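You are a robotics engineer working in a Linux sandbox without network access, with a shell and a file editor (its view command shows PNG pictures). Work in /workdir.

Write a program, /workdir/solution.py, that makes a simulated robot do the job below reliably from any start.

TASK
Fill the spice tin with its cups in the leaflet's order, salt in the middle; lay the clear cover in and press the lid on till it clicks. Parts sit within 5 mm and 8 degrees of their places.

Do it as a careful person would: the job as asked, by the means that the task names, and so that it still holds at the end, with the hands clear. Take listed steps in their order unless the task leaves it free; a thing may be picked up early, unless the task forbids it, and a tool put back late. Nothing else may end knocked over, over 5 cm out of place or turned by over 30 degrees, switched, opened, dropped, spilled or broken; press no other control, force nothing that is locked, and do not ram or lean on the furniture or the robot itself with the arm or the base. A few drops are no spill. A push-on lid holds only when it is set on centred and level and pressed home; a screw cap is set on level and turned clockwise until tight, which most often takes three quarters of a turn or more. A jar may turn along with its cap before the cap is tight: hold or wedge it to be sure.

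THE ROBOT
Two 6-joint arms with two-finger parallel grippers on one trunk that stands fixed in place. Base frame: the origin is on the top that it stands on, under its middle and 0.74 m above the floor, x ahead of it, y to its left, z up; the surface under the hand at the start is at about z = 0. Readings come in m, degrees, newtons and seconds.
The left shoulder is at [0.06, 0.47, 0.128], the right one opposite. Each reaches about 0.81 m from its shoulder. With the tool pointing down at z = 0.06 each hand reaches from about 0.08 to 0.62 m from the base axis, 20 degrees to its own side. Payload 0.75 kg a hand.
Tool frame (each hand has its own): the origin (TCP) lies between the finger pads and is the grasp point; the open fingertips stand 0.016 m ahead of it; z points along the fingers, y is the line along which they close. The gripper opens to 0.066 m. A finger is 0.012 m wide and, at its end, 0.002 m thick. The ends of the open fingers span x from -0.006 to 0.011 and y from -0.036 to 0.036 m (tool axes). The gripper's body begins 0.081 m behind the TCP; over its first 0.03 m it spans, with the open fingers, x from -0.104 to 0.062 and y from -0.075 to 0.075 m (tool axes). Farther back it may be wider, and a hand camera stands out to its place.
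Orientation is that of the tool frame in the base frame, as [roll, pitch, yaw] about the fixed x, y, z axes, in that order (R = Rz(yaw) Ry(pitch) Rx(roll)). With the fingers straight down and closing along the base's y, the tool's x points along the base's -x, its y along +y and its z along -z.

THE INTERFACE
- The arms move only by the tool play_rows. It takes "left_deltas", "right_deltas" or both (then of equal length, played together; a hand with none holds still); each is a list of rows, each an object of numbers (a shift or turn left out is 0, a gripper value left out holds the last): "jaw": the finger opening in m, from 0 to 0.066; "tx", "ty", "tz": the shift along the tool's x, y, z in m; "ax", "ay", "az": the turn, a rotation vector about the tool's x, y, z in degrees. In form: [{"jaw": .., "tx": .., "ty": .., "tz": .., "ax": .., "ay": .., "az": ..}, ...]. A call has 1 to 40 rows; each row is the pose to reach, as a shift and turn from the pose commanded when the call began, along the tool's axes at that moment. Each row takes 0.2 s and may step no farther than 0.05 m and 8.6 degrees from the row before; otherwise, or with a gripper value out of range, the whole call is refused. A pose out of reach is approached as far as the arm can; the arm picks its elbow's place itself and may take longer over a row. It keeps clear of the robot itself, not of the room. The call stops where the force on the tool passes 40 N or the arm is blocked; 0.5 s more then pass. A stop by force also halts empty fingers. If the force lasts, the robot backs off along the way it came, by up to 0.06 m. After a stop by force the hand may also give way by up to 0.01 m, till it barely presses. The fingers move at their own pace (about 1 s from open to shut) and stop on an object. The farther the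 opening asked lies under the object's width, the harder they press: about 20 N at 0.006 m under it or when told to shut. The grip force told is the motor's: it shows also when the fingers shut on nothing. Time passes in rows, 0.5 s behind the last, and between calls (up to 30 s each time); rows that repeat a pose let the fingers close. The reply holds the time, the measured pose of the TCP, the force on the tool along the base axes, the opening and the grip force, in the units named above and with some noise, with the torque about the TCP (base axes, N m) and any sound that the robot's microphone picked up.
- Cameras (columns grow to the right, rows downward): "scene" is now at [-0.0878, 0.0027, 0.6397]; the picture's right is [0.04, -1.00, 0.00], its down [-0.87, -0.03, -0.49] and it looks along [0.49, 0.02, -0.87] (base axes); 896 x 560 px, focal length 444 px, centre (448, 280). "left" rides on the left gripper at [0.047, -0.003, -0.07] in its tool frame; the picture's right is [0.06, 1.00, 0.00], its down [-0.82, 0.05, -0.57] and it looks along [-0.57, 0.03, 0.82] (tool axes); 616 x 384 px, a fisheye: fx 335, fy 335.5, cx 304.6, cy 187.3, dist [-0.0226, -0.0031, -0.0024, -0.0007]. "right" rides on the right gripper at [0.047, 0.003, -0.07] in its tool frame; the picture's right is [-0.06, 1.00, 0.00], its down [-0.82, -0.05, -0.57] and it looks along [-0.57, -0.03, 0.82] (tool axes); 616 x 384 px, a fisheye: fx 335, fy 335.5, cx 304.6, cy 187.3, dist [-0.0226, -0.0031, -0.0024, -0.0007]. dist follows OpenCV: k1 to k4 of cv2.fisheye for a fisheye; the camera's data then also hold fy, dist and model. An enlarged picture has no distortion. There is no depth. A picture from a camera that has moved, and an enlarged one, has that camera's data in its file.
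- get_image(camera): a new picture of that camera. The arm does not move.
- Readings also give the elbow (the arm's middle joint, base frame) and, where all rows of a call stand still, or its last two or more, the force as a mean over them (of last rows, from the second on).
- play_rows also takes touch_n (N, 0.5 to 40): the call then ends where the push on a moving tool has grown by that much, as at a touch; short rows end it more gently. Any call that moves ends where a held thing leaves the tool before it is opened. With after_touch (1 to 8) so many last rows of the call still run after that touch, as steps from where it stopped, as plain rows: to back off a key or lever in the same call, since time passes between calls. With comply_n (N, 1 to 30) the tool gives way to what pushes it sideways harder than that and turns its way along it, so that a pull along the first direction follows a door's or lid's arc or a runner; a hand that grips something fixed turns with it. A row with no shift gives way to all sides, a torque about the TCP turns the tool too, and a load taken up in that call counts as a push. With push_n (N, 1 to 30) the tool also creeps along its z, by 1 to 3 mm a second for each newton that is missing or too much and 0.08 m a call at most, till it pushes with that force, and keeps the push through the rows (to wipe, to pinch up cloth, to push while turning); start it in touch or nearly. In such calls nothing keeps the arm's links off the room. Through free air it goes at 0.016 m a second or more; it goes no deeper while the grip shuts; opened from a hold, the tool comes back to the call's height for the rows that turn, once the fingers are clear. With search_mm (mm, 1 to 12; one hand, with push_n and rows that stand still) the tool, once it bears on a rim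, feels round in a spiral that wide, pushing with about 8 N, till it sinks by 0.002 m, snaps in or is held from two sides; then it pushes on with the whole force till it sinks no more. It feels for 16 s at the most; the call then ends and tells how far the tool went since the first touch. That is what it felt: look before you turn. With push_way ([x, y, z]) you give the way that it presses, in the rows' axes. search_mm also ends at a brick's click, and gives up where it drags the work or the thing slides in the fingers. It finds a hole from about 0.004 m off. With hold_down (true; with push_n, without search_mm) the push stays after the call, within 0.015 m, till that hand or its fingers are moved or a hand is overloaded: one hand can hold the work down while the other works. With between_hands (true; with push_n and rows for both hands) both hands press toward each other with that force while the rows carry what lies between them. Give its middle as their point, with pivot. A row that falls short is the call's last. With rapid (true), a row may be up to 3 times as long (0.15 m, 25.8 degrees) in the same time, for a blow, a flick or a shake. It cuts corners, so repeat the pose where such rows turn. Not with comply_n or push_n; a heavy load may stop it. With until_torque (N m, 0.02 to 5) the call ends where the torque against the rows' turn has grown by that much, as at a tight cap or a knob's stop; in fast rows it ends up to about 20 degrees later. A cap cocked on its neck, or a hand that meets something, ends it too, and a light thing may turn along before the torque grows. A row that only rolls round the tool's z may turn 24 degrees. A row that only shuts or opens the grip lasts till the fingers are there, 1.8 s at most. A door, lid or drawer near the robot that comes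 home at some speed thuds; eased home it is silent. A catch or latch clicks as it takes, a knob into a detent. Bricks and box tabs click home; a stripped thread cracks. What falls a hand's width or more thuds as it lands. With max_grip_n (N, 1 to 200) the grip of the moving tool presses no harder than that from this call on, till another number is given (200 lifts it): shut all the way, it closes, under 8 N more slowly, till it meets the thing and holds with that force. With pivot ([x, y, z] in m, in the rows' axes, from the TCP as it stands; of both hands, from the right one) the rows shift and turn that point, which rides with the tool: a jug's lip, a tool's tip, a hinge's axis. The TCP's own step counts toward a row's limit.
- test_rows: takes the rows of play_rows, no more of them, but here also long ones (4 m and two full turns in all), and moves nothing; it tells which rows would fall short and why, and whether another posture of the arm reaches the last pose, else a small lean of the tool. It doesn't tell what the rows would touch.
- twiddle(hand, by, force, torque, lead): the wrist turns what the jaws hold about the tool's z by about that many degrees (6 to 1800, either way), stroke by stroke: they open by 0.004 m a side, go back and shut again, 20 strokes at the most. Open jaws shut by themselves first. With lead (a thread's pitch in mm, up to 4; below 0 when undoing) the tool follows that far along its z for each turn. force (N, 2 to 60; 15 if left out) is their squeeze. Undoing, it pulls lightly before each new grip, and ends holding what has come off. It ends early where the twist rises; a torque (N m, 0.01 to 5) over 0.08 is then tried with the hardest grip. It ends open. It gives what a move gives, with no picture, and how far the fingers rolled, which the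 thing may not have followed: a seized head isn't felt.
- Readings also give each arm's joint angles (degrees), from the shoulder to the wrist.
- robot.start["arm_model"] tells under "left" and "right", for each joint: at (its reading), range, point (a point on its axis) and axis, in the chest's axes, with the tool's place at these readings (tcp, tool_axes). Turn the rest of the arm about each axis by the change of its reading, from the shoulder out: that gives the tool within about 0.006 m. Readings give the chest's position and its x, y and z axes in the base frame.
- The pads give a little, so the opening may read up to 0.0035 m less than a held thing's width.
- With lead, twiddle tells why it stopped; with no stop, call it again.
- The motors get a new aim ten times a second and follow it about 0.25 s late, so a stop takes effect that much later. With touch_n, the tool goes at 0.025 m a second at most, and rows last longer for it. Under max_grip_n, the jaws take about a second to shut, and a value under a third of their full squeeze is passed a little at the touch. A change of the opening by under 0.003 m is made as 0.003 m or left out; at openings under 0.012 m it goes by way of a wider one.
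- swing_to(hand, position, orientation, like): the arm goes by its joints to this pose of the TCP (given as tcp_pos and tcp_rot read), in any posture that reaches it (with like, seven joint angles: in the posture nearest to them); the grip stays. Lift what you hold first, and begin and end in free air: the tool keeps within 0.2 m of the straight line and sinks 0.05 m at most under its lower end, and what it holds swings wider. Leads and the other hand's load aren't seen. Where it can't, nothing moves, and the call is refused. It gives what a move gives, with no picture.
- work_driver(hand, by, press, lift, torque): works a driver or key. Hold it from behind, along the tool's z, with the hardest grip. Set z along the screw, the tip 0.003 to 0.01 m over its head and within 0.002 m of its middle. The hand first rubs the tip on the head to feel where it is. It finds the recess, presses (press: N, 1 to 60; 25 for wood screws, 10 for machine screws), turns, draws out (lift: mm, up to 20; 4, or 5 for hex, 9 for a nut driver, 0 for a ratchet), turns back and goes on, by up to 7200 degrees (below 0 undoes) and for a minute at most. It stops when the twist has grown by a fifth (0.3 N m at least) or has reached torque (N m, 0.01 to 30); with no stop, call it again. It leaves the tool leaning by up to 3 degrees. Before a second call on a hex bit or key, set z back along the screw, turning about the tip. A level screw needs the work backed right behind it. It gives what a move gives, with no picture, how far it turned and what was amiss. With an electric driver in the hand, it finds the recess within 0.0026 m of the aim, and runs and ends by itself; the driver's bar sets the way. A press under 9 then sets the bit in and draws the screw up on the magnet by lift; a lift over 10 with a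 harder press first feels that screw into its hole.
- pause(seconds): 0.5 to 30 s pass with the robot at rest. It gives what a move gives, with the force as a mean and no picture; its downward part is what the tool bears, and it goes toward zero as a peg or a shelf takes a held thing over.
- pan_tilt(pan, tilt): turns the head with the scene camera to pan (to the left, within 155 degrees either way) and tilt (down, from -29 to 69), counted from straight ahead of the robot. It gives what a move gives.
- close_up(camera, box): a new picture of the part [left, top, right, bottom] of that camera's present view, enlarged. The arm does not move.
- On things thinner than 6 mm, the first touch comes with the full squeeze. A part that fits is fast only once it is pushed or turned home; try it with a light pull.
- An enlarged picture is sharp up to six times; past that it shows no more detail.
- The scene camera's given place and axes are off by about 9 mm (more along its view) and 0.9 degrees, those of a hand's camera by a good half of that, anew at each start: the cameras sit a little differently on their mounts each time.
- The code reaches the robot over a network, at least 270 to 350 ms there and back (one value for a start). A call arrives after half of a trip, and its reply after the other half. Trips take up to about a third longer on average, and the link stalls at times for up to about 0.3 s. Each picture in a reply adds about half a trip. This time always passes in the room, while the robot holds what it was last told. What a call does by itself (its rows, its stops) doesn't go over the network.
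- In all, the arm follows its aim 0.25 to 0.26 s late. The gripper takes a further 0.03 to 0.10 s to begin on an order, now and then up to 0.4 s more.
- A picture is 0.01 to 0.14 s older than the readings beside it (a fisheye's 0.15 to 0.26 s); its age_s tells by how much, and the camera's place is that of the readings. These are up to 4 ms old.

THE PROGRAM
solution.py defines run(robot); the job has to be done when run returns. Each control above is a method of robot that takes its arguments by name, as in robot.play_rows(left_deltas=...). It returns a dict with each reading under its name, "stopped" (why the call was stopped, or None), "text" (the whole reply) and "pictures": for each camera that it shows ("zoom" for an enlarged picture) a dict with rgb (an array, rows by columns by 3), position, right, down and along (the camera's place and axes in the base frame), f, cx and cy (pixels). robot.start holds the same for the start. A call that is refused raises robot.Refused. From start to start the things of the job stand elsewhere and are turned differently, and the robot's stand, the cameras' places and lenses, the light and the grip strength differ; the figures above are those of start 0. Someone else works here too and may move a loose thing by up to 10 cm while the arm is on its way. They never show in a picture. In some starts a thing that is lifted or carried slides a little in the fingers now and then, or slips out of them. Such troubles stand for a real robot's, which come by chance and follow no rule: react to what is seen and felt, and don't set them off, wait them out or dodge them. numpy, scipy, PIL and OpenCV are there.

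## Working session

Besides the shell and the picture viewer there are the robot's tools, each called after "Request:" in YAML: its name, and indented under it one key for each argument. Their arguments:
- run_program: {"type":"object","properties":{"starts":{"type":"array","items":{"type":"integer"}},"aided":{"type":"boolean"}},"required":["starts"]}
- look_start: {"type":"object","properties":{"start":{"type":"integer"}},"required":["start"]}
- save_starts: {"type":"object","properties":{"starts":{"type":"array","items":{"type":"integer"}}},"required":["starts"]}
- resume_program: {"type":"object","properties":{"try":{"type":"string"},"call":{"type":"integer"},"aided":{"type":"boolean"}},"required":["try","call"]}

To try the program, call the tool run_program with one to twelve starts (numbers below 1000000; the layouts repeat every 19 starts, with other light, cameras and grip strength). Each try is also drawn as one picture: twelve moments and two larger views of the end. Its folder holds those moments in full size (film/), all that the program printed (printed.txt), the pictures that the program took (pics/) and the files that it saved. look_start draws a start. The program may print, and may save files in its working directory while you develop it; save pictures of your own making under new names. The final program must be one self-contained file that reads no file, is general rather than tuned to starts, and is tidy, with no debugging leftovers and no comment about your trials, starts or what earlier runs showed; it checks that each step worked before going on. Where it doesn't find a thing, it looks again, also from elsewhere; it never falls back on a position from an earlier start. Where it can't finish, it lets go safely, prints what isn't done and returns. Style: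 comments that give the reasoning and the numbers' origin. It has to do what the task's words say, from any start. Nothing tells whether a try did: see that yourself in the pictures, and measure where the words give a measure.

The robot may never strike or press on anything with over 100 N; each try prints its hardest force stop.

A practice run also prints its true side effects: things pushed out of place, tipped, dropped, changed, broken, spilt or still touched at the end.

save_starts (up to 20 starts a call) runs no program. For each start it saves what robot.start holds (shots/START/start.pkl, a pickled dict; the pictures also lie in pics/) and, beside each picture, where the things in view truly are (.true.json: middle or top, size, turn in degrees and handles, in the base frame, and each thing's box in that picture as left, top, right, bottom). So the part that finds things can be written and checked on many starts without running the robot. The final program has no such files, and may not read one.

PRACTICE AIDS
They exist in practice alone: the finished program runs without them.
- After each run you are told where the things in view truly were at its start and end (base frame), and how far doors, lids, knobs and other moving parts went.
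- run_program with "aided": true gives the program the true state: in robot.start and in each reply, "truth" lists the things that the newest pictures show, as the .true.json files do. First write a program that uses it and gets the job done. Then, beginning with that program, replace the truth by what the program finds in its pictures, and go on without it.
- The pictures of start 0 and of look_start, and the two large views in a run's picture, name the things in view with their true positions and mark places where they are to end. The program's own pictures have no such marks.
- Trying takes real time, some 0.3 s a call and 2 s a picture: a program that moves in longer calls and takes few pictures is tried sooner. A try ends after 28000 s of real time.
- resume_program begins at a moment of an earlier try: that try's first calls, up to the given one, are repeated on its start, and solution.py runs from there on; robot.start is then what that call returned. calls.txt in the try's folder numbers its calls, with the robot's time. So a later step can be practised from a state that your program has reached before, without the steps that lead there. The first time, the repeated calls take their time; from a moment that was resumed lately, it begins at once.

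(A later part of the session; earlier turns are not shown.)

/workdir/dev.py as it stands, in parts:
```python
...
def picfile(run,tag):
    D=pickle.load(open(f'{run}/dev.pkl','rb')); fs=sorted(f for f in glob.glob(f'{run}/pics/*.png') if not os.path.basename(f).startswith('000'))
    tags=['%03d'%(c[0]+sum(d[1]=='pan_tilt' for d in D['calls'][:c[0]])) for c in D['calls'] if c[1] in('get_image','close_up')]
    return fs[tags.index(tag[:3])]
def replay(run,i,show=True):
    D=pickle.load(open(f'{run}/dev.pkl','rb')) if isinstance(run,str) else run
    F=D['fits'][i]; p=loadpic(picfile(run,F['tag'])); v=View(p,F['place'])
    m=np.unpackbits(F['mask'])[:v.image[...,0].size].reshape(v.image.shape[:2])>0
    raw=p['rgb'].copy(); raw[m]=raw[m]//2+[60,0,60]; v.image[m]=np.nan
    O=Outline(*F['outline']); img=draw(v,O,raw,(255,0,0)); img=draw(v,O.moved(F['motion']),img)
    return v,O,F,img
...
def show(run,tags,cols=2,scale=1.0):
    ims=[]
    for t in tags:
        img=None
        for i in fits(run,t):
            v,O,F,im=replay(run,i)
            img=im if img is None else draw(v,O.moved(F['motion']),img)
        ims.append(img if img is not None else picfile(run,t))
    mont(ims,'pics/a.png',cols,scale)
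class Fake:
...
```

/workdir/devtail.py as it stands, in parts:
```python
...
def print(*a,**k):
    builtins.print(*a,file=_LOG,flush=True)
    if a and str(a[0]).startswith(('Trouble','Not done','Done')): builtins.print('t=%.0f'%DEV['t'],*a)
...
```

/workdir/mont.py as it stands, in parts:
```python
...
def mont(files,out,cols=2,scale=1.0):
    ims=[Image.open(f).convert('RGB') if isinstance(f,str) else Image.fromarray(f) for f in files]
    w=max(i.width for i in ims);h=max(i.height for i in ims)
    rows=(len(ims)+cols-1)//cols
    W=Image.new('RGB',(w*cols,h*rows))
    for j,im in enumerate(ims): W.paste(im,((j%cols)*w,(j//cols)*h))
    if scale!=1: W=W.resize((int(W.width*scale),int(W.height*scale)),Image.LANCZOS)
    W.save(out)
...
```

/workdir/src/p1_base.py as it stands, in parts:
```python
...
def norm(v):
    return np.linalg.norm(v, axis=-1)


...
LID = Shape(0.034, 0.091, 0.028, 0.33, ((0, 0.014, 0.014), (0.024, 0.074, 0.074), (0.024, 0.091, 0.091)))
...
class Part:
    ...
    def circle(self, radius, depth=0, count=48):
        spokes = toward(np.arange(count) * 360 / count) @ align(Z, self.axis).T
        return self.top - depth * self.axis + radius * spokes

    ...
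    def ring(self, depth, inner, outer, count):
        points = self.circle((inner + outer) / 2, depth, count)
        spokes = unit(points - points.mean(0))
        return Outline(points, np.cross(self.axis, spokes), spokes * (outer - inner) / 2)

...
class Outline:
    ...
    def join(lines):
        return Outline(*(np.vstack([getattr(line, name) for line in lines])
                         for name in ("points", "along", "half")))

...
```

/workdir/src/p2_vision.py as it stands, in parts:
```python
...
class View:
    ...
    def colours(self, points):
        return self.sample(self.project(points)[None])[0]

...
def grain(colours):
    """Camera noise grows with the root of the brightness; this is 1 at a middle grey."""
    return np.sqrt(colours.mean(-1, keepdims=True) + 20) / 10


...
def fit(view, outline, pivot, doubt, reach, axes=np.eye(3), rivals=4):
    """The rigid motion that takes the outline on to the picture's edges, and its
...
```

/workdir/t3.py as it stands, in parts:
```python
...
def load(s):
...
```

Request:
run_program:
  starts: [39,40,41,42,43,44,45,46]
  aided: true

```text
start 39: the program ran to its end; ended at 1148 s after 573 calls; force stops 0; side effects: none; picture: runs/025_start39/film.png
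truly, at the start (base frame, m): round spice tin middle [0.22, -0.005, 0.043], turned -90.0 degrees; salt cup middle [0.061, -0.161, 0.019], turned 135.0 degrees; turmeric cup middle [0.135, 0.282, 0.031], turned 87.0 degrees; chilli cup middle [0.377, -0.005, 0.031], turned -90.0 degrees; oregano cup middle [0.095, -0.303, 0.027], turned -176.0 degrees; coriander cup middle [0.377, 0.083, 0.031], turned -90.0 degrees; peppercorn cup middle [0.064, 0.153, 0.019], turned 12.0 degrees; cumin cup middle [0.377, -0.093, 0.031], turned -90.0 degrees; clear cover middle [0.313, 0.227, 0.021], turned -90.0 degrees; spice tin lid middle [0.277, -0.298, 0.029], turned -92.0 degrees; spice tin leaflet middle [0.525, -0.005, 0.133], turned -90.0 degrees; dark wooden board middle [0.265, -0.005, 0.006], turned -90.0 degrees; red napkin middle [0.256, 0.485, 0.021], its own corners [[0.215, 0.505, 0.001], [0.241, 0.385, 0.003], [0.231, 0.545, 0.03], [0.266, 0.573, 0.001]], 20% lying open
truly, at the end (base frame, m): round spice tin middle [0.211, -0.007, 0.043], turned -89.0 degrees; salt cup middle [0.212, -0.009, 0.035], turned 146.0 degrees; turmeric cup middle [0.263, -0.036, 0.035], turned 150.0 degrees; chilli cup middle [0.263, 0.023, 0.035], turned -123.0 degrees; oregano cup middle [0.209, 0.048, 0.035], turned 76.0 degrees; coriander cup middle [0.159, 0.02, 0.035], turned 67.0 degrees; peppercorn cup middle [0.16, -0.037, 0.035], turned 24.0 degrees; cumin cup middle [0.212, -0.067, 0.035], turned -143.0 degrees; clear cover middle [0.212, -0.008, 0.063], turned 2.0 degrees; spice tin lid middle [0.211, -0.007, 0.084], turned 44.0 degrees; red napkin middle [0.256, 0.485, 0.021], its own corners [[0.215, 0.505, 0.001], [0.241, 0.385, 0.003], [0.231, 0.545, 0.03],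 [0.266, 0.573, 0.001]], 20% lying open; red tape gun middle [0.059, 0.766, 0.029], turned 10.0 degrees
t=366 Trouble: the peppercorn is not where it was
t=607 Trouble: the lid has clicked, but does not sit in its place
t=693 Trouble: the tin is not where it was
t=814 Trouble: the tin is not where it was
t=919 Trouble: the tin is not where it was
t=1022 Trouble: the tin is not where it was
t=1124 Trouble: the tin is not where it was
t=1148 Not done: pressing the lid on

start 40: the program ran to its end; ended at 1278 s after 705 calls; force stops 0; side effects: none; picture: runs/025_start40/film.png
truly, at the start (base frame, m): round spice tin middle [0.32, 0.045, 0.043], turned -90.0 degrees; salt cup middle [0.171, -0.2, 0.019], turned 16.0 degrees; turmeric cup middle [0.192, 0.328, 0.026], turned 36.0 degrees; chilli cup middle [0.474, 0.032, 0.031], turned 85.0 degrees; oregano cup middle [0.216, -0.112, 0.031], turned 53.0 degrees; coriander cup middle [0.477, 0.133, 0.031], turned -90.0 degrees; peppercorn cup middle [0.233, 0.22, 0.031], turned -14.0 degrees; cumin cup middle [0.477, -0.043, 0.031], turned -90.0 degrees; clear cover middle [0.413, 0.277, 0.021], turned -90.0 degrees; spice tin lid middle [0.413, -0.187, 0.029], turned -90.0 degrees; red napkin middle [0.356, 0.535, 0.021], its own corners [[0.315, 0.555, 0.001], [0.341, 0.435, 0.003], [0.331, 0.595, 0.03], [0.366, 0.623, 0.001]], 20% lying open; dark wooden board middle [0.365, 0.045, 0.006], turned -90.0 degrees
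truly, at the end (base frame, m): round spice tin middle [0.321, 0.036, 0.043], turned -90.0 degrees; salt cup middle [0.32, 0.036, 0.035], turned -54.0 degrees; turmeric cup middle [0.372, 0.005, 0.035], turned 160.0 degrees; chilli cup middle [0.373, 0.065, 0.035], turned 136.0 degrees; oregano cup middle [0.321, 0.094, 0.035], turned 47.0 degrees; coriander cup middle [0.269, 0.066, 0.035], turned 11.0 degrees; peppercorn cup middle [0.269, 0.006, 0.035], turned -103.0 degrees; cumin cup middle [0.322, -0.021, 0.035], turned -50.0 degrees; clear cover middle [0.322, 0.035, 0.063], turned -130.0 degrees; spice tin lid middle [0.321, 0.036, 0.084], turned 7.0 degrees; red napkin middle [0.356, 0.535, 0.021], its own corners [[0.315, 0.555, 0.001], [0.341, 0.435, 0.003], [0.331, 0.595, 0.03], [0.366, 0.623, 0.001]], 20% lying open; red tape gun middle [0.159, 0.816, 0.029], turned 10.0 degrees
t=332 Trouble: the cumin is not where it was
t=628 Trouble: the lid catches on something on its way in
t=718 Trouble: the lid has clicked, but does not sit in its place
t=804 Trouble: the tin is not where it was
t=913 Trouble: the tin is not where it was
t=1020 Trouble: the tin is not where it was
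t=1134 Trouble: the tin is not where it was
t=1256 Trouble: the tin is not where it was
t=1278 Not done: pressing the lid on

start 41: the program ran to its end; ended at 1234 s after 621 calls; force stops 0; side effects: none; picture: runs/025_start41/film.png
truly, at the start (base frame, m): round spice tin middle [0.32, -0.055, 0.043], turned -90.0 degrees; salt cup middle [0.172, -0.336, 0.019], turned 89.0 degrees; turmeric cup middle [0.163, 0.196, 0.019], turned 29.0 degrees; chilli cup middle [0.477, -0.055, 0.031], turned -90.0 degrees; oregano cup middle [0.22, -0.212, 0.031], turned 123.0 degrees; coriander cup middle [0.477, 0.033, 0.031], turned -90.0 degrees; peppercorn cup middle [0.163, 0.084, 0.019], turned 121.0 degrees; cumin cup middle [0.477, -0.143, 0.031], turned -90.0 degrees; clear cover middle [0.374, 0.21, 0.021], turned -171.0 degrees; spice tin lid middle [0.413, -0.287, 0.029], turned -90.0 degrees; dark wooden board middle [0.365, -0.055, 0.006], turned -90.0 degrees; spice tin leaflet middle [0.629, -0.069, 0.133], turned -90.0 degrees; red napkin middle [0.356, 0.435, 0.021], its own corners [[0.315, 0.456, 0.001], [0.341, 0.335, 0.003], [0.331, 0.495, 0.03], [0.366, 0.523, 0.001]], 20% lying open
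truly, at the end (base frame, m): round spice tin middle [0.32, -0.057, 0.043], turned -89.0 degrees; salt cup middle [0.321, -0.056, 0.035], turned 39.0 degrees; turmeric cup middle [0.371, -0.088, 0.035], turned 79.0 degrees; chilli cup middle [0.37, -0.027, 0.035], turned -103.0 degrees; oregano cup middle [0.319, 0.003, 0.035], turned -157.0 degrees; coriander cup middle [0.268, -0.027, 0.035], turned -15.0 degrees; peppercorn cup middle [0.268, -0.085, 0.035], turned 172.0 degrees; cumin cup middle [0.319, -0.116, 0.035], turned -150.0 degrees; clear cover middle [0.32, -0.057, 0.063], turned 129.0 degrees; spice tin lid middle [0.32, -0.057, 0.084], turned -56.0 degrees; red napkin middle [0.356, 0.435, 0.021], its own corners [[0.315, 0.456, 0.001], [0.341, 0.335, 0.003], [0.331, 0.495, 0.03], [0.366, 0.523, 0.001]], 20% lying open; red tape gun middle [0.159, 0.716, 0.029], turned 10.0 degrees
t=527 Trouble: the lid has clicked, but does not sit in its place
t=614 Trouble: the tin is not where it was
t=705 Trouble: the lid is not where it was
t=800 Trouble: the tin is not where it was
t=895 Trouble: the lid is not where it was
t=973 Trouble: the lid is not where it was
t=1070 Trouble: the tin is not where it was
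t=1154 Trouble: the lid is not where it was
t=1223 Trouble: the lid is not where it was
t=1234 Not done: pressing the lid on

start 42: the program ran to its end; ended at 1120 s after 549 calls; force stops 0; side effects: st lid is still touched; picture: runs/025_start42/film.png
truly, at the start (base frame, m): round spice tin middle [0.27, -0.005, 0.043], turned -90.0 degrees; salt cup middle [0.144, -0.311, 0.026], turned -161.0 degrees; turmeric cup middle [0.232, 0.189, 0.031], turned 174.0 degrees; chilli cup middle [0.427, -0.054, 0.031], turned -13.0 degrees; oregano cup middle [0.185, -0.224, 0.031], turned 89.0 degrees; coriander cup middle [0.427, 0.083, 0.031], turned -90.0 degrees; peppercorn cup middle [0.122, 0.247, 0.019], turned 33.0 degrees; cumin cup middle [0.4, -0.176, 0.031], turned -108.0 degrees; clear cover middle [0.363, 0.227, 0.021], turned -90.0 degrees; spice tin lid middle [0.342, -0.33, 0.029], turned -99.0 degrees; dark wooden board middle [0.315, -0.005, 0.006], turned -90.0 degrees; spice tin leaflet middle [0.575, -0.005, 0.133], turned -90.0 degrees; red napkin middle [0.306, 0.485, 0.021], its own corners [[0.265, 0.505, 0.001], [0.291, 0.385, 0.003], [0.281, 0.545, 0.03], [0.316, 0.573, 0.001]], 20% lying open
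truly, at the end (base frame, m): round spice tin middle [0.27, -0.004, 0.043], turned -90.0 degrees; salt cup middle [0.27, -0.004, 0.035], turned 151.0 degrees; turmeric cup middle [0.321, -0.034, 0.035], turned -141.0 degrees; chilli cup middle [0.321, 0.025, 0.035], turned -33.0 degrees; oregano cup middle [0.27, 0.056, 0.035], turned 164.0 degrees; coriander cup middle [0.219, 0.026, 0.035], turned 11.0 degrees; peppercorn cup middle [0.219, -0.033, 0.035], turned 33.0 degrees; cumin cup middle [0.269, -0.064, 0.035], turned -73.0 degrees; clear cover middle [0.27, -0.004, 0.063], turned -120.0 degrees; spice tin lid middle [0.27, -0.004, 0.084], turned -59.0 degrees; dark wooden board middle [0.315, -0.005, 0.006], turned -90.0 degrees; spice tin leaflet middle [0.575, -0.005, 0.133], turned -90.0 degrees
t=544 Trouble: the lid has clicked, but does not sit in its place
t=642 Trouble: the tin is not where it was
t=762 Trouble: the tin is not where it was
t=880 Trouble: the tin is not where it was
t=997 Trouble: the tin is not where it was
t=1115 Trouble: the tin is not where it was
t=1120 Trouble: the left arm stayed 32 mm short of its goal
t=1120 Not done: pressing the lid on

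start 43: the program ran to its end; ended at 1380 s after 578 calls; force stops 0; side effects: none; picture: runs/025_start43/film.png
truly, at the start (base frame, m): round spice tin middle [0.32, -0.055, 0.043], turned -90.0 degrees; salt cup middle [0.178, -0.345, 0.019], turned 102.0 degrees; turmeric cup middle [0.214, 0.249, 0.031], turned 5.0 degrees; chilli cup middle [0.477, -0.055, 0.031], turned -90.0 degrees; oregano cup middle [0.191, -0.209, 0.026], turned -108.0 degrees; coriander cup middle [0.477, 0.033, 0.031], turned -90.0 degrees; peppercorn cup middle [0.262, 0.135, 0.031], turned 22.0 degrees; cumin cup middle [0.477, -0.143, 0.031], turned -90.0 degrees; clear cover middle [0.413, 0.177, 0.021], turned -90.0 degrees; spice tin lid middle [0.413, -0.287, 0.029], turned -90.0 degrees; dark wooden board middle [0.365, -0.055, 0.006], turned -90.0 degrees; spice tin leaflet middle [0.625, -0.055, 0.133], turned -90.0 degrees; red napkin middle [0.356, 0.435, 0.021], its own corners [[0.315, 0.456, 0.001], [0.341, 0.335, 0.003], [0.331, 0.495, 0.03], [0.366, 0.523, 0.001]], 20% lying open
truly, at the end (base frame, m): round spice tin middle [0.322, -0.054, 0.043], turned -92.0 degrees; salt cup middle [0.322, -0.054, 0.035], turned 56.0 degrees; turmeric cup middle [0.371, -0.087, 0.035], turned 35.0 degrees; chilli cup middle [0.374, -0.027, 0.035], turned -99.0 degrees; oregano cup middle [0.327, 0.005, 0.035], turned -151.0 degrees; coriander cup middle [0.273, -0.02, 0.035], turned -80.0 degrees; peppercorn cup middle [0.268, -0.081, 0.035], turned 123.0 degrees; cumin cup middle [0.318, -0.113, 0.035], turned -158.0 degrees; clear cover middle [0.323, -0.054, 0.063], turned -154.0 degrees; spice tin lid middle [0.322, -0.054, 0.084],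 turned -54.0 degrees; red napkin middle [0.356, 0.435, 0.021], its own corners [[0.315, 0.456, 0.001], [0.341, 0.335, 0.003], [0.331, 0.495, 0.03], [0.366, 0.523, 0.001]], 20% lying open; red tape gun middle [0.159, 0.716, 0.029], turned 10.0 degrees
t=238 Trouble: the turmeric is not where it was
t=595 Trouble: the lid has clicked, but does not sit in its place
t=691 Trouble: the tin is not where it was
t=703 Trouble: the right arm stayed 31 mm short of its goal
t=850 Trouble: the lid was not found
t=982 Trouble: the lid was not found
t=1117 Trouble: the lid was not found
t=1252 Trouble: the lid was not found
t=1374 Trouble: the lid was not found
t=1380 Not done: pressing the lid on

start 44: the program ran to its end; ended at 1628 s after 703 calls; force stops 0; side effects: none; picture: runs/025_start44/film.png
truly, at the start (base frame, m): round spice tin middle [0.32, -0.005, 0.043], turned -90.0 degrees; salt cup middle [0.17, -0.194, 0.019], turned -155.0 degrees; turmeric cup middle [0.242, 0.144, 0.031], turned 168.0 degrees; chilli cup middle [0.477, -0.005, 0.031], turned -90.0 degrees; oregano cup middle [0.194, -0.302, 0.027], turned -36.0 degrees; coriander cup middle [0.458, 0.087, 0.031], turned -180.0 degrees; peppercorn cup middle [0.168, 0.279, 0.019], turned -131.0 degrees; cumin cup middle [0.477, -0.093, 0.031], turned -90.0 degrees; clear cover middle [0.413, 0.227, 0.021], turned -90.0 degrees; spice tin lid middle [0.413, -0.237, 0.029], turned -90.0 degrees; dark wooden board middle [0.365, -0.005, 0.006], turned -90.0 degrees; spice tin leaflet middle [0.63, 0.01, 0.133], turned -90.0 degrees; red napkin middle [0.356, 0.485, 0.021], its own corners [[0.315, 0.505, 0.001], [0.341, 0.385, 0.003], [0.331, 0.545, 0.03], [0.366, 0.573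, 0.001]], 20% lying open
truly, at the end (base frame, m): round spice tin middle [0.318, -0.003, 0.043], turned -87.0 degrees; salt cup middle [0.318, -0.003, 0.035], turned 143.0 degrees; turmeric cup middle [0.369, -0.032, 0.035], turned -154.0 degrees; chilli cup middle [0.367, 0.03, 0.035], turned -152.0 degrees; oregano cup middle [0.315, 0.056, 0.035], turned -127.0 degrees; coriander cup middle [0.265, 0.025, 0.035], turned -102.0 degrees; peppercorn cup middle [0.268, -0.036, 0.035], turned -50.0 degrees; cumin cup middle [0.319, -0.062, 0.035], turned 179.0 degrees; clear cover middle [0.318, -0.003, 0.063], turned 3.0 degrees; spice tin lid middle [0.318, -0.003, 0.084], turned -17.0 degrees; red napkin middle [0.356, 0.485, 0.021], its own corners [[0.315, 0.505, 0.001], [0.341, 0.385, 0.003], [0.331, 0.545, 0.03], [0.366, 0.573, 0.001]], 20% lying open; red tape gun middle [0.159, 0.766, 0.029], turned 10.0 degrees
truly, parts that move: brown carton right wall turns from 90 (shut) to 0 (open) degrees: 2 at the start, 2 to 2 on the way, 2 at the end; brown carton back top flap turns from 90 (shut) to 0 (open) degrees: 0 at the start, 0 to 0 on the way, 0 at the end
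t=563 Trouble: the lid has clicked, but does not sit in its place
t=691 Trouble: the lid was not found
t=788 Trouble: the tin is not where it was
t=969 Trouble: the lid was not found
t=1064 Trouble: the tin is not where it was
t=1218 Trouble: the lid did not click
t=1357 Trouble: the lid was not found
t=1478 Trouble: the lid was not found
t=1623 Trouble: the lid was not found
t=1627 Not done: pressing the lid on

start 45: the program ran to its end; ended at 1135 s after 572 calls; force stops 0; side effects: st lid is still touched; picture: runs/025_start45/film.png
truly, at the start (base frame, m): round spice tin middle [0.32, -0.055, 0.043], turned -90.0 degrees; salt cup middle [0.272, -0.38, 0.031], turned 66.0 degrees; turmeric cup middle [0.193, 0.247, 0.026], turned -65.0 degrees; chilli cup middle [0.477, -0.055, 0.031], turned -90.0 degrees; oregano cup middle [0.185, -0.204, 0.025], turned -163.0 degrees; coriander cup middle [0.477, 0.033, 0.031], turned -90.0 degrees; peppercorn cup middle [0.172, 0.121, 0.019], turned 72.0 degrees; cumin cup middle [0.477, -0.143, 0.031], turned -90.0 degrees; clear cover middle [0.411, 0.195, 0.021], turned 95.0 degrees; spice tin lid middle [0.413, -0.287, 0.029], turned -90.0 degrees; dark wooden board middle [0.365, -0.055, 0.006], turned -90.0 degrees; red napkin middle [0.356, 0.435, 0.021], its own corners [[0.315, 0.455, 0.001], [0.341, 0.335, 0.003], [0.331, 0.495, 0.03], [0.366, 0.523, 0.001]], 20% lying open; spice tin leaflet middle [0.625, -0.055, 0.133], turned -90.0 degrees
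truly, at the end (base frame, m): round spice tin middle [0.32, -0.06, 0.043], turned -93.0 degrees; salt cup middle [0.321, -0.06, 0.035], turned 43.0 degrees; turmeric cup middle [0.369, -0.093, 0.035], turned 38.0 degrees; chilli cup middle [0.374, -0.033, 0.035], turned -103.0 degrees; oregano cup middle [0.324, 0.0, 0.035], turned 142.0 degrees; coriander cup middle [0.27, -0.027, 0.035], turned -20.0 degrees; peppercorn cup middle [0.266, -0.086, 0.035], turned 129.0 degrees; cumin cup middle [0.315, -0.119, 0.035], turned -158.0 degrees; clear cover middle [0.321, -0.061, 0.063], turned 31.0 degrees; spice tin lid middle [0.32, -0.06, 0.084], turned -59.0 degrees; dark wooden board middle [0.365, -0.055, 0.006], turned -90.0 degrees; red napkin middle [0.356, 0.435, 0.021], its own corners [[0.315, 0.455, 0.001], [0.341, 0.335, 0.003], [0.331, 0.495, 0.03], [0.366, 0.523, 0.001]], 20% lying open; spice tin leaflet middle [0.625, -0.055, 0.133], turned -90.0 degrees; red tape gun middle [0.159, 0.716, 0.029], turned 10.0 degrees
t=542 Trouble: the lid has clicked, but does not sit in its place
t=642 Trouble: the tin is not where it was
t=752 Trouble: the tin is not where it was
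t=864 Trouble: the tin is not where it was
t=985 Trouble: the tin is not where it was
t=1124 Trouble: the tin is not where it was
t=1134 Trouble: the right arm stayed 32 mm short of its goal
t=1134 Not done: pressing the lid on

start 46: the program ran to its end; ended at 1527 s after 686 calls; force stops 0; side effects: none; picture: runs/025_start46/film.png
truly, at the start (base frame, m): round spice tin middle [0.316, -0.058, 0.043], turned -90.0 degrees; salt cup middle [0.238, -0.335, 0.031], turned -77.0 degrees; turmeric cup middle [0.265, 0.114, 0.031], turned -107.0 degrees; chilli cup middle [0.473, -0.06, 0.031], turned -90.0 degrees; oregano cup middle [0.255, -0.21, 0.031], turned -90.0 degrees; coriander cup middle [0.474, 0.028, 0.031], turned -90.0 degrees; peppercorn cup middle [0.169, 0.096, 0.019], turned 32.0 degrees; cumin cup middle [0.473, -0.148, 0.031], turned -90.0 degrees; clear cover middle [0.411, 0.173, 0.021], turned -90.0 degrees; spice tin lid middle [0.435, -0.387, 0.028], turned -97.0 degrees; dark wooden board middle [0.361, -0.059, 0.006], turned -90.0 degrees; spice tin leaflet middle [0.625, -0.055, 0.133], turned -90.0 degrees; red napkin middle [0.356, 0.435, 0.021], its own corners [[0.315, 0.455, 0.001], [0.341, 0.335, 0.003], [0.331, 0.495, 0.03], [0.366, 0.523, 0.001]], 20% lying open
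truly, at the end (base frame, m): round spice tin middle [0.304, -0.053, 0.043], turned -91.0 degrees; salt cup middle [0.304, -0.056, 0.035], turned -107.0 degrees; turmeric cup middle [0.354, -0.085, 0.035], turned -67.0 degrees; chilli cup middle [0.354, -0.023, 0.035], turned -121.0 degrees; oregano cup middle [0.304, 0.005, 0.035], turned -11.0 degrees; coriander cup middle [0.252, -0.023, 0.035], turned -75.0 degrees; peppercorn cup middle [0.251, -0.082, 0.035], turned 87.0 degrees; cumin cup middle [0.3, -0.113, 0.035], turned -155.0 degrees; clear cover middle [0.304, -0.053, 0.063], turned -151.0 degrees; spice tin lid middle [0.304, -0.053, 0.084], turned -47.0 degrees; red napkin middle [0.356, 0.435, 0.021], its own corners [[0.315, 0.455, 0.001], [0.341, 0.335, 0.003], [0.331, 0.495, 0.03], [0.366, 0.523, 0.001]], 20% lying open; red tape gun middle [0.159, 0.716, 0.029], turned 10.0 degrees
t=413 Trouble: the right arm was stopped in row 4 (right hand): the held thing left the tool; the commanded pose is now the measured one
t=577 Trouble: the lid has clicked, but does not sit in its place
t=703 Trouble: the lid was not found
t=809 Trouble: the tin is not where it was
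t=956 Trouble: the lid was not found
t=1049 Trouble: the tin is not where it was
t=1198 Trouble: the lid was not found
t=1294 Trouble: the tin is not where it was
t=1404 Trouble: the tin is not where it was
t=1508 Trouble: the tin is not where it was
t=1526 Not done: pressing the lid on
```

```bash
cd /workdir && grep -H "shows<" runs/025*/log.txt | cut -c1-150; rm -f pics/a.png; python - <<'E'
from dev import *
ims=[]
for r in sorted(glob.glob('runs/025*'))[:6]:
    D=pickle.load(open(r+'/dev.pkl','rb')); 
    i=[i for i,F in enumerate(D['fits']) if F['who'].startswith('shows<put_lid')][0]
    ims.append(replay(r,i)[3])
mont(ims,'pics/a.png',3,0.8)
E
```

```text
runs/025_start39/log.txt:   fit 291_zoom shows<put_cover q 0.74 shift [-0.5 -0.3  1.2] turn [-0.1 -0.2  0. ]
runs/025_start39/log.txt:   fit 330_zoom shows<put_lid q 0.61 shift [-3.9 -0.6  6.8] turn [ 0.1 -0.2  0. ]
runs/025_start40/log.txt:   fit 334_zoom shows<put_cover q 0.77 shift [-0.5 -1.1  1.3] turn [-0.  -0.4  0. ]
runs/025_start40/log.txt:   fit 441_zoom shows<put_lid q 0.58 shift [-4.   0.3  6.4] turn [ 0.1 -0.4  0. ]
runs/025_start41/log.txt:   fit 290_zoom shows<put_cover q 0.73 shift [-1.4 -0.6  1.3] turn [-0.2 -0.1  0. ]
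runs/025_start41/log.txt:   fit 324_zoom shows<put_lid q 0.58 shift [-4.7  0.5  6.8] turn [-0.  -0.2  0. ]
runs/025_start42/log.txt:   fit 278_zoom shows<put_cover q 0.74 shift [-0.2  0.3  0.2] turn [ 0.2 -0.5  0. ]
runs/025_start42/log.txt:   fit 310_zoom shows<put_lid q 0.65 shift [-4.1  0.6  7. ] turn [ 0.  -0.2  0. ]
runs/025_start43/log.txt:   fit 315_zoom shows<put_cover q 0.79 shift [0.  0.1 1.4] turn [ 0.1 -0.2  0. ]
runs/025_start43/log.txt:   fit 346_zoom shows<put_lid q 0.61 shift [-4.3  1.   6.6] turn [-0.  -0.3  0. ]
runs/025_start44/log.txt:   fit 285_zoom shows<put_cover q 0.71 shift [-1.   0.3  1.1] turn [ 0.1 -0.2  0. ]
runs/025_start44/log.txt:   fit 319_zoom shows<put_lid q 0.62 shift [-4.3  0.8  6.7] turn [-0.  -0.3  0. ]
runs/025_start45/log.txt:   fit 282_zoom shows<put_cover q 0.73 shift [ 0.7 -1.3  0.1] turn [-0.3 -0.4  0. ]
runs/025_start45/log.txt:   fit 313_zoom shows<put_lid q 0.60 shift [-4.4  1.5  7.2] turn [-0.  -0.2  0. ]
runs/025_start46/log.txt:   fit 309_zoom shows<put_cover q 0.68 shift [-1.2  0.6  2.4] turn [-0.1 -0.9  0. ]
runs/025_start46/log.txt:   fit 339_zoom shows<put_lid q 0.62 shift [-4.9  1.   7.2] turn [-0.  -0.2  0. ]
```

View /workdir/pics/a.png

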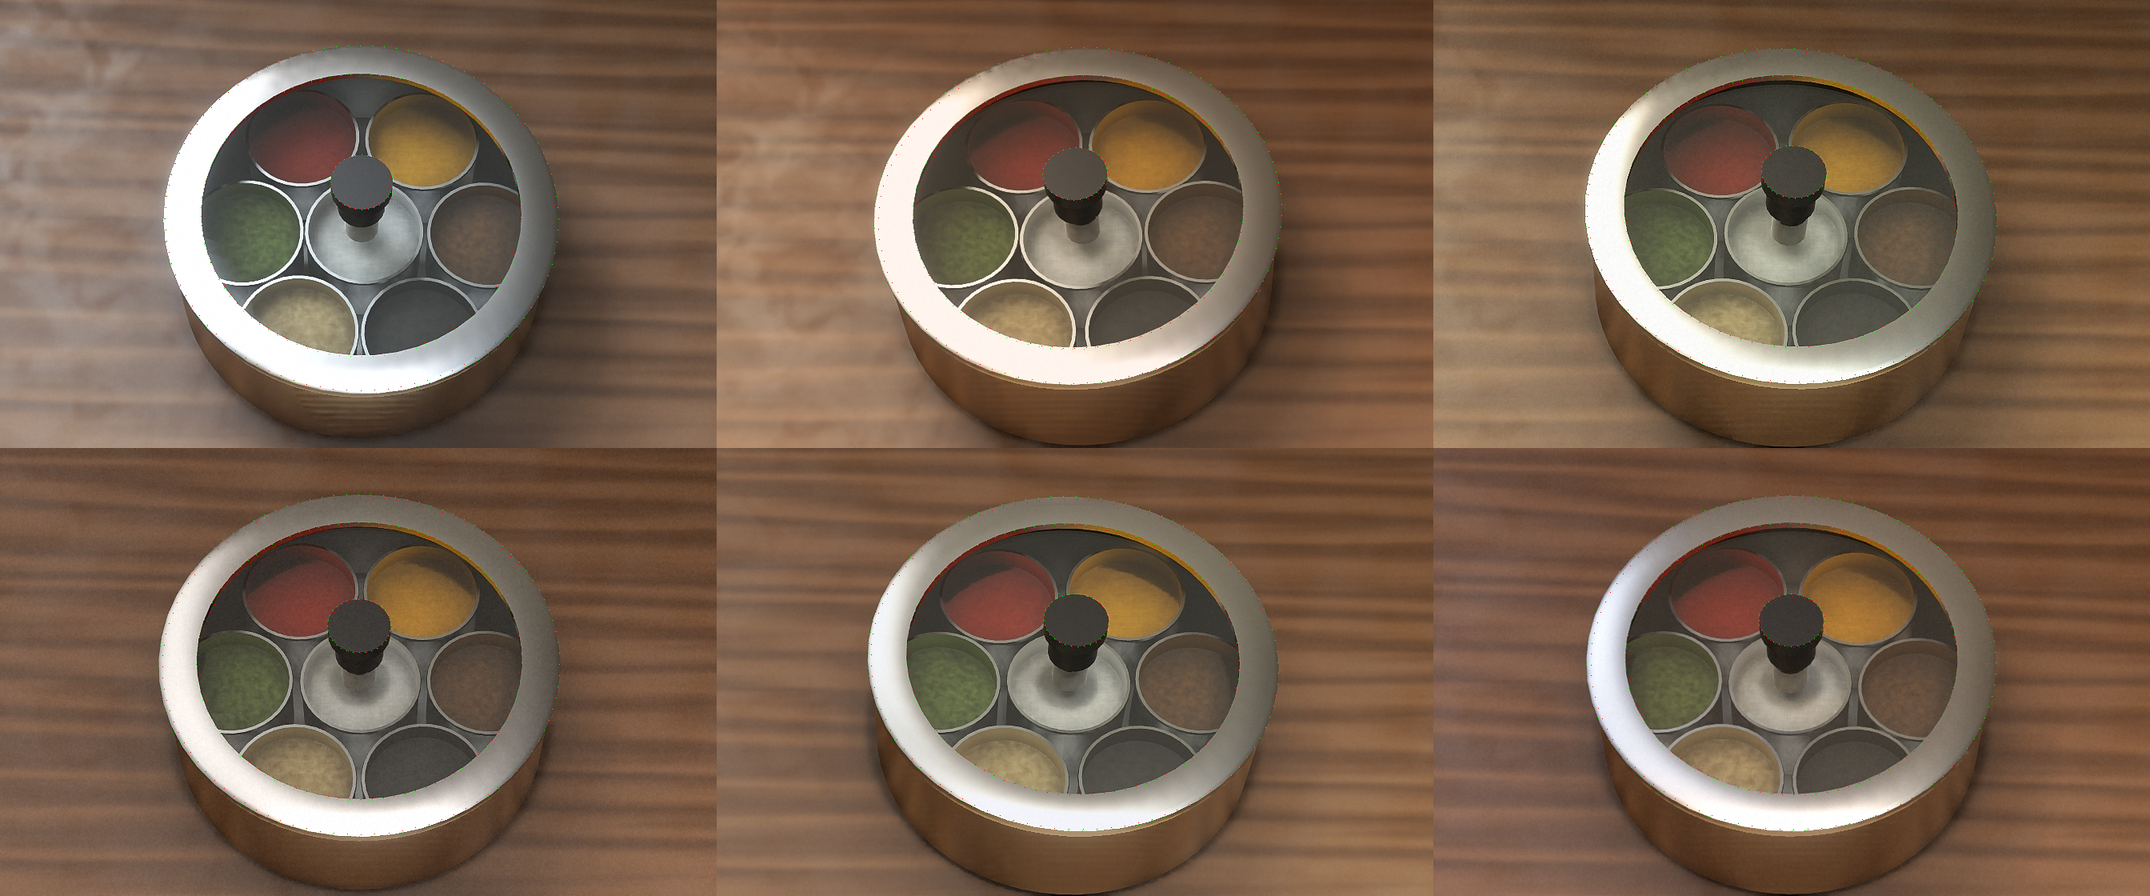

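```bash
cd /workdir && cat > t14.py <<'E'
from dev import *
def radius_profile(v,top,radii,depth):
    # edge strength as a function of radius for a level circle at this depth
    P=Part(LID,top,Z); out=[]
    cols=np.array([v.colours(P.circle(r,depth,360)) for r in radii])
    g=norm(np.nan_to_num(np.gradient(cols,axis=0)))/grain(np.nan_to_num(cols))[...,0]
    return g
for r in sorted(glob.glob('runs/025*')):
    D=pickle.load(open(r+'/dev.pkl','rb'))
    i=[i for i,F in enumerate(D['fits']) if F['who'].startswith('shows<put_lid')][0]
    v,O,F,_=replay(r,i); top=F['pivot']; res=[]
    for depth,r0 in ((0,0.014),(0.024,0.074),(0.024,0.091)):
        best=[]
        for rr in np.arange(r0-0.0015,r0+0.0021,0.0002):
            m,q=fit(v,Part(LID,top,Z).ring(depth,rr,rr,192),top,[0.001,0.001,0,0,0,0],3)
            best.append((q,rr,m[:2,3]*1e3))
        q,rr,m=max(best,key=lambda e:e[0]); res.append('r %.1f q %.2f s %s'%(rr*1e3,q,m.round(1)))
    print(r[-2:],top.round(4),' | '.join(res))
E
python t14.py; grep -n "lid" runs/025_start40/log.txt | head -40 | cut -c1-200
```

```text
39 [ 0.2204 -0.0036  0.101 ] r 14.1 q 0.76 s [-0.1 -0.6] | r 74.7 q 0.93 s [ 0.3 -0.7] | r 92.1 q 0.75 s [-0.3 -0.5]
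40 [0.3166 0.0442 0.101 ] r 14.1 q 0.79 s [0.7 0.9] | r 74.9 q 0.66 s [1.3 0.9] | r 92.1 q 0.78 s [0.5 0.9]
41 [ 0.314  -0.0583  0.101 ] r 14.1 q 0.81 s [ 0.5 -0.3] | r 74.9 q 0.84 s [ 1.  -0.4] | r 92.3 q 0.76 s [ 0.3 -0.2]
42 [ 0.2658 -0.0022  0.101 ] r 14.1 q 0.83 s [0.5 0.6] | r 74.7 q 0.87 s [1.  0.6] | r 92.1 q 0.79 s [0.3 0.6]
43 [ 0.3287 -0.0658  0.101 ] r 14.1 q 0.85 s [0.7 0.3] | r 74.9 q 0.82 s [1.3 0.2] | r 92.1 q 0.81 s [0.5 0.3]
44 [ 0.3263 -0.0053  0.101 ] r 14.1 q 0.82 s [0.8 0.8] | r 75.1 q 0.46 s [1.2 0.4] | r 92.1 q 0.77 s [0.5 0.8]
45 [ 0.3147 -0.0811  0.101 ] r 14.1 q 0.85 s [0.9 0.6] | r 75.1 q 0.46 s [1.2 0.3] | r 92.3 q 0.80 s [0.7 0.6]
46 [ 0.3151 -0.0568  0.101 ] r 14.1 q 0.82 s [0.5 0.3] | r 74.7 q 0.84 s [1.  0.2] | r 92.3 q 0.79 s [0.3 0.3]
451:   held lid [ 1.7 -0.2  4.2] axis [-15.   -0.5] op 0.0271
453:   held lid [ 1.8 -0.1  4.2] axis [-14.8  -0.3] op 0.0271
458:   held lid [ 1.8 -0.1  4.2] axis [-14.9  -0.3] op 0.0271
465:   held lid [ 2.  -0.1  4.1] axis [-12.6  -0.5] op 0.0271
468:   held lid [ 2.  -0.1  4.1] axis [-12.5  -0.4] op 0.0271
480:   held lid [ 2.2 -0.2  3.9] axis [-10.5  -1.6] op 0.0271
483:   held lid [ 2.2 -0.2  3.9] axis [-10.7  -1.5] op 0.0271
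489:   held lid [ 2.  -0.3  3.7] axis [-12.9  -2.2] op 0.0271
491:Trouble: the lid catches on something on its way in
535:   held lid [ 2.3 -0.2  4.5] axis [-14.8  -0.5] op 0.0271
537:   held lid [ 2.2 -0.1  4.9] axis [-15.1  -0.3] op 0.0271
546:   held lid [ 2.2 -0.   4.9] axis [-15.1  -0.3] op 0.0271
560:   fit 441_zoom shows<put_lid q 0.58 shift [-4.   0.3  6.4] turn [ 0.1 -0.4  0. ]
561:Trouble: the lid has clicked, but does not sit in its place
599:   held lid [ 3.1 -0.3  4.2] axis [0.4 0.2] op 0.0271
601:   held lid [ 3.  -0.2  4.2] axis [0.3 0.3] op 0.0271
650:   held lid [ 3.6 -0.   3.6] axis [ 0.6 -0.3] op 0.0271
652:   held lid [ 3.7 -0.2  3.6] axis [ 0.7 -0.5] op 0.0271
699:   held lid [ 4.2 -0.2  4.4] axis [ 0.7 -0.2] op 0.0271
701:   held lid [ 4.3 -0.2  4.4] axis [ 0.8 -0.2] op 0.0271
749:   held lid [ 4.3 -0.2  4.1] axis [1.5 0.1] op 0.0271
751:   held lid [ 4.3 -0.2  4.1] axis [1.5 0.1] op 0.0271
757:   held lid [ 4.2 -0.2  4.1] axis [1.5 0.1] op 0.0271
803:   held lid [ 3.4 -0.   6.8] axis [1.5 0.7] op 0.0271
805:   held lid [ 3.4 -0.   6.8] axis [1.5 0.7] op 0.0271
814:   held lid [ 3.4 -0.   6.8] axis [1.6 0.7] op 0.0271
824:Not done: pressing the lid on
```

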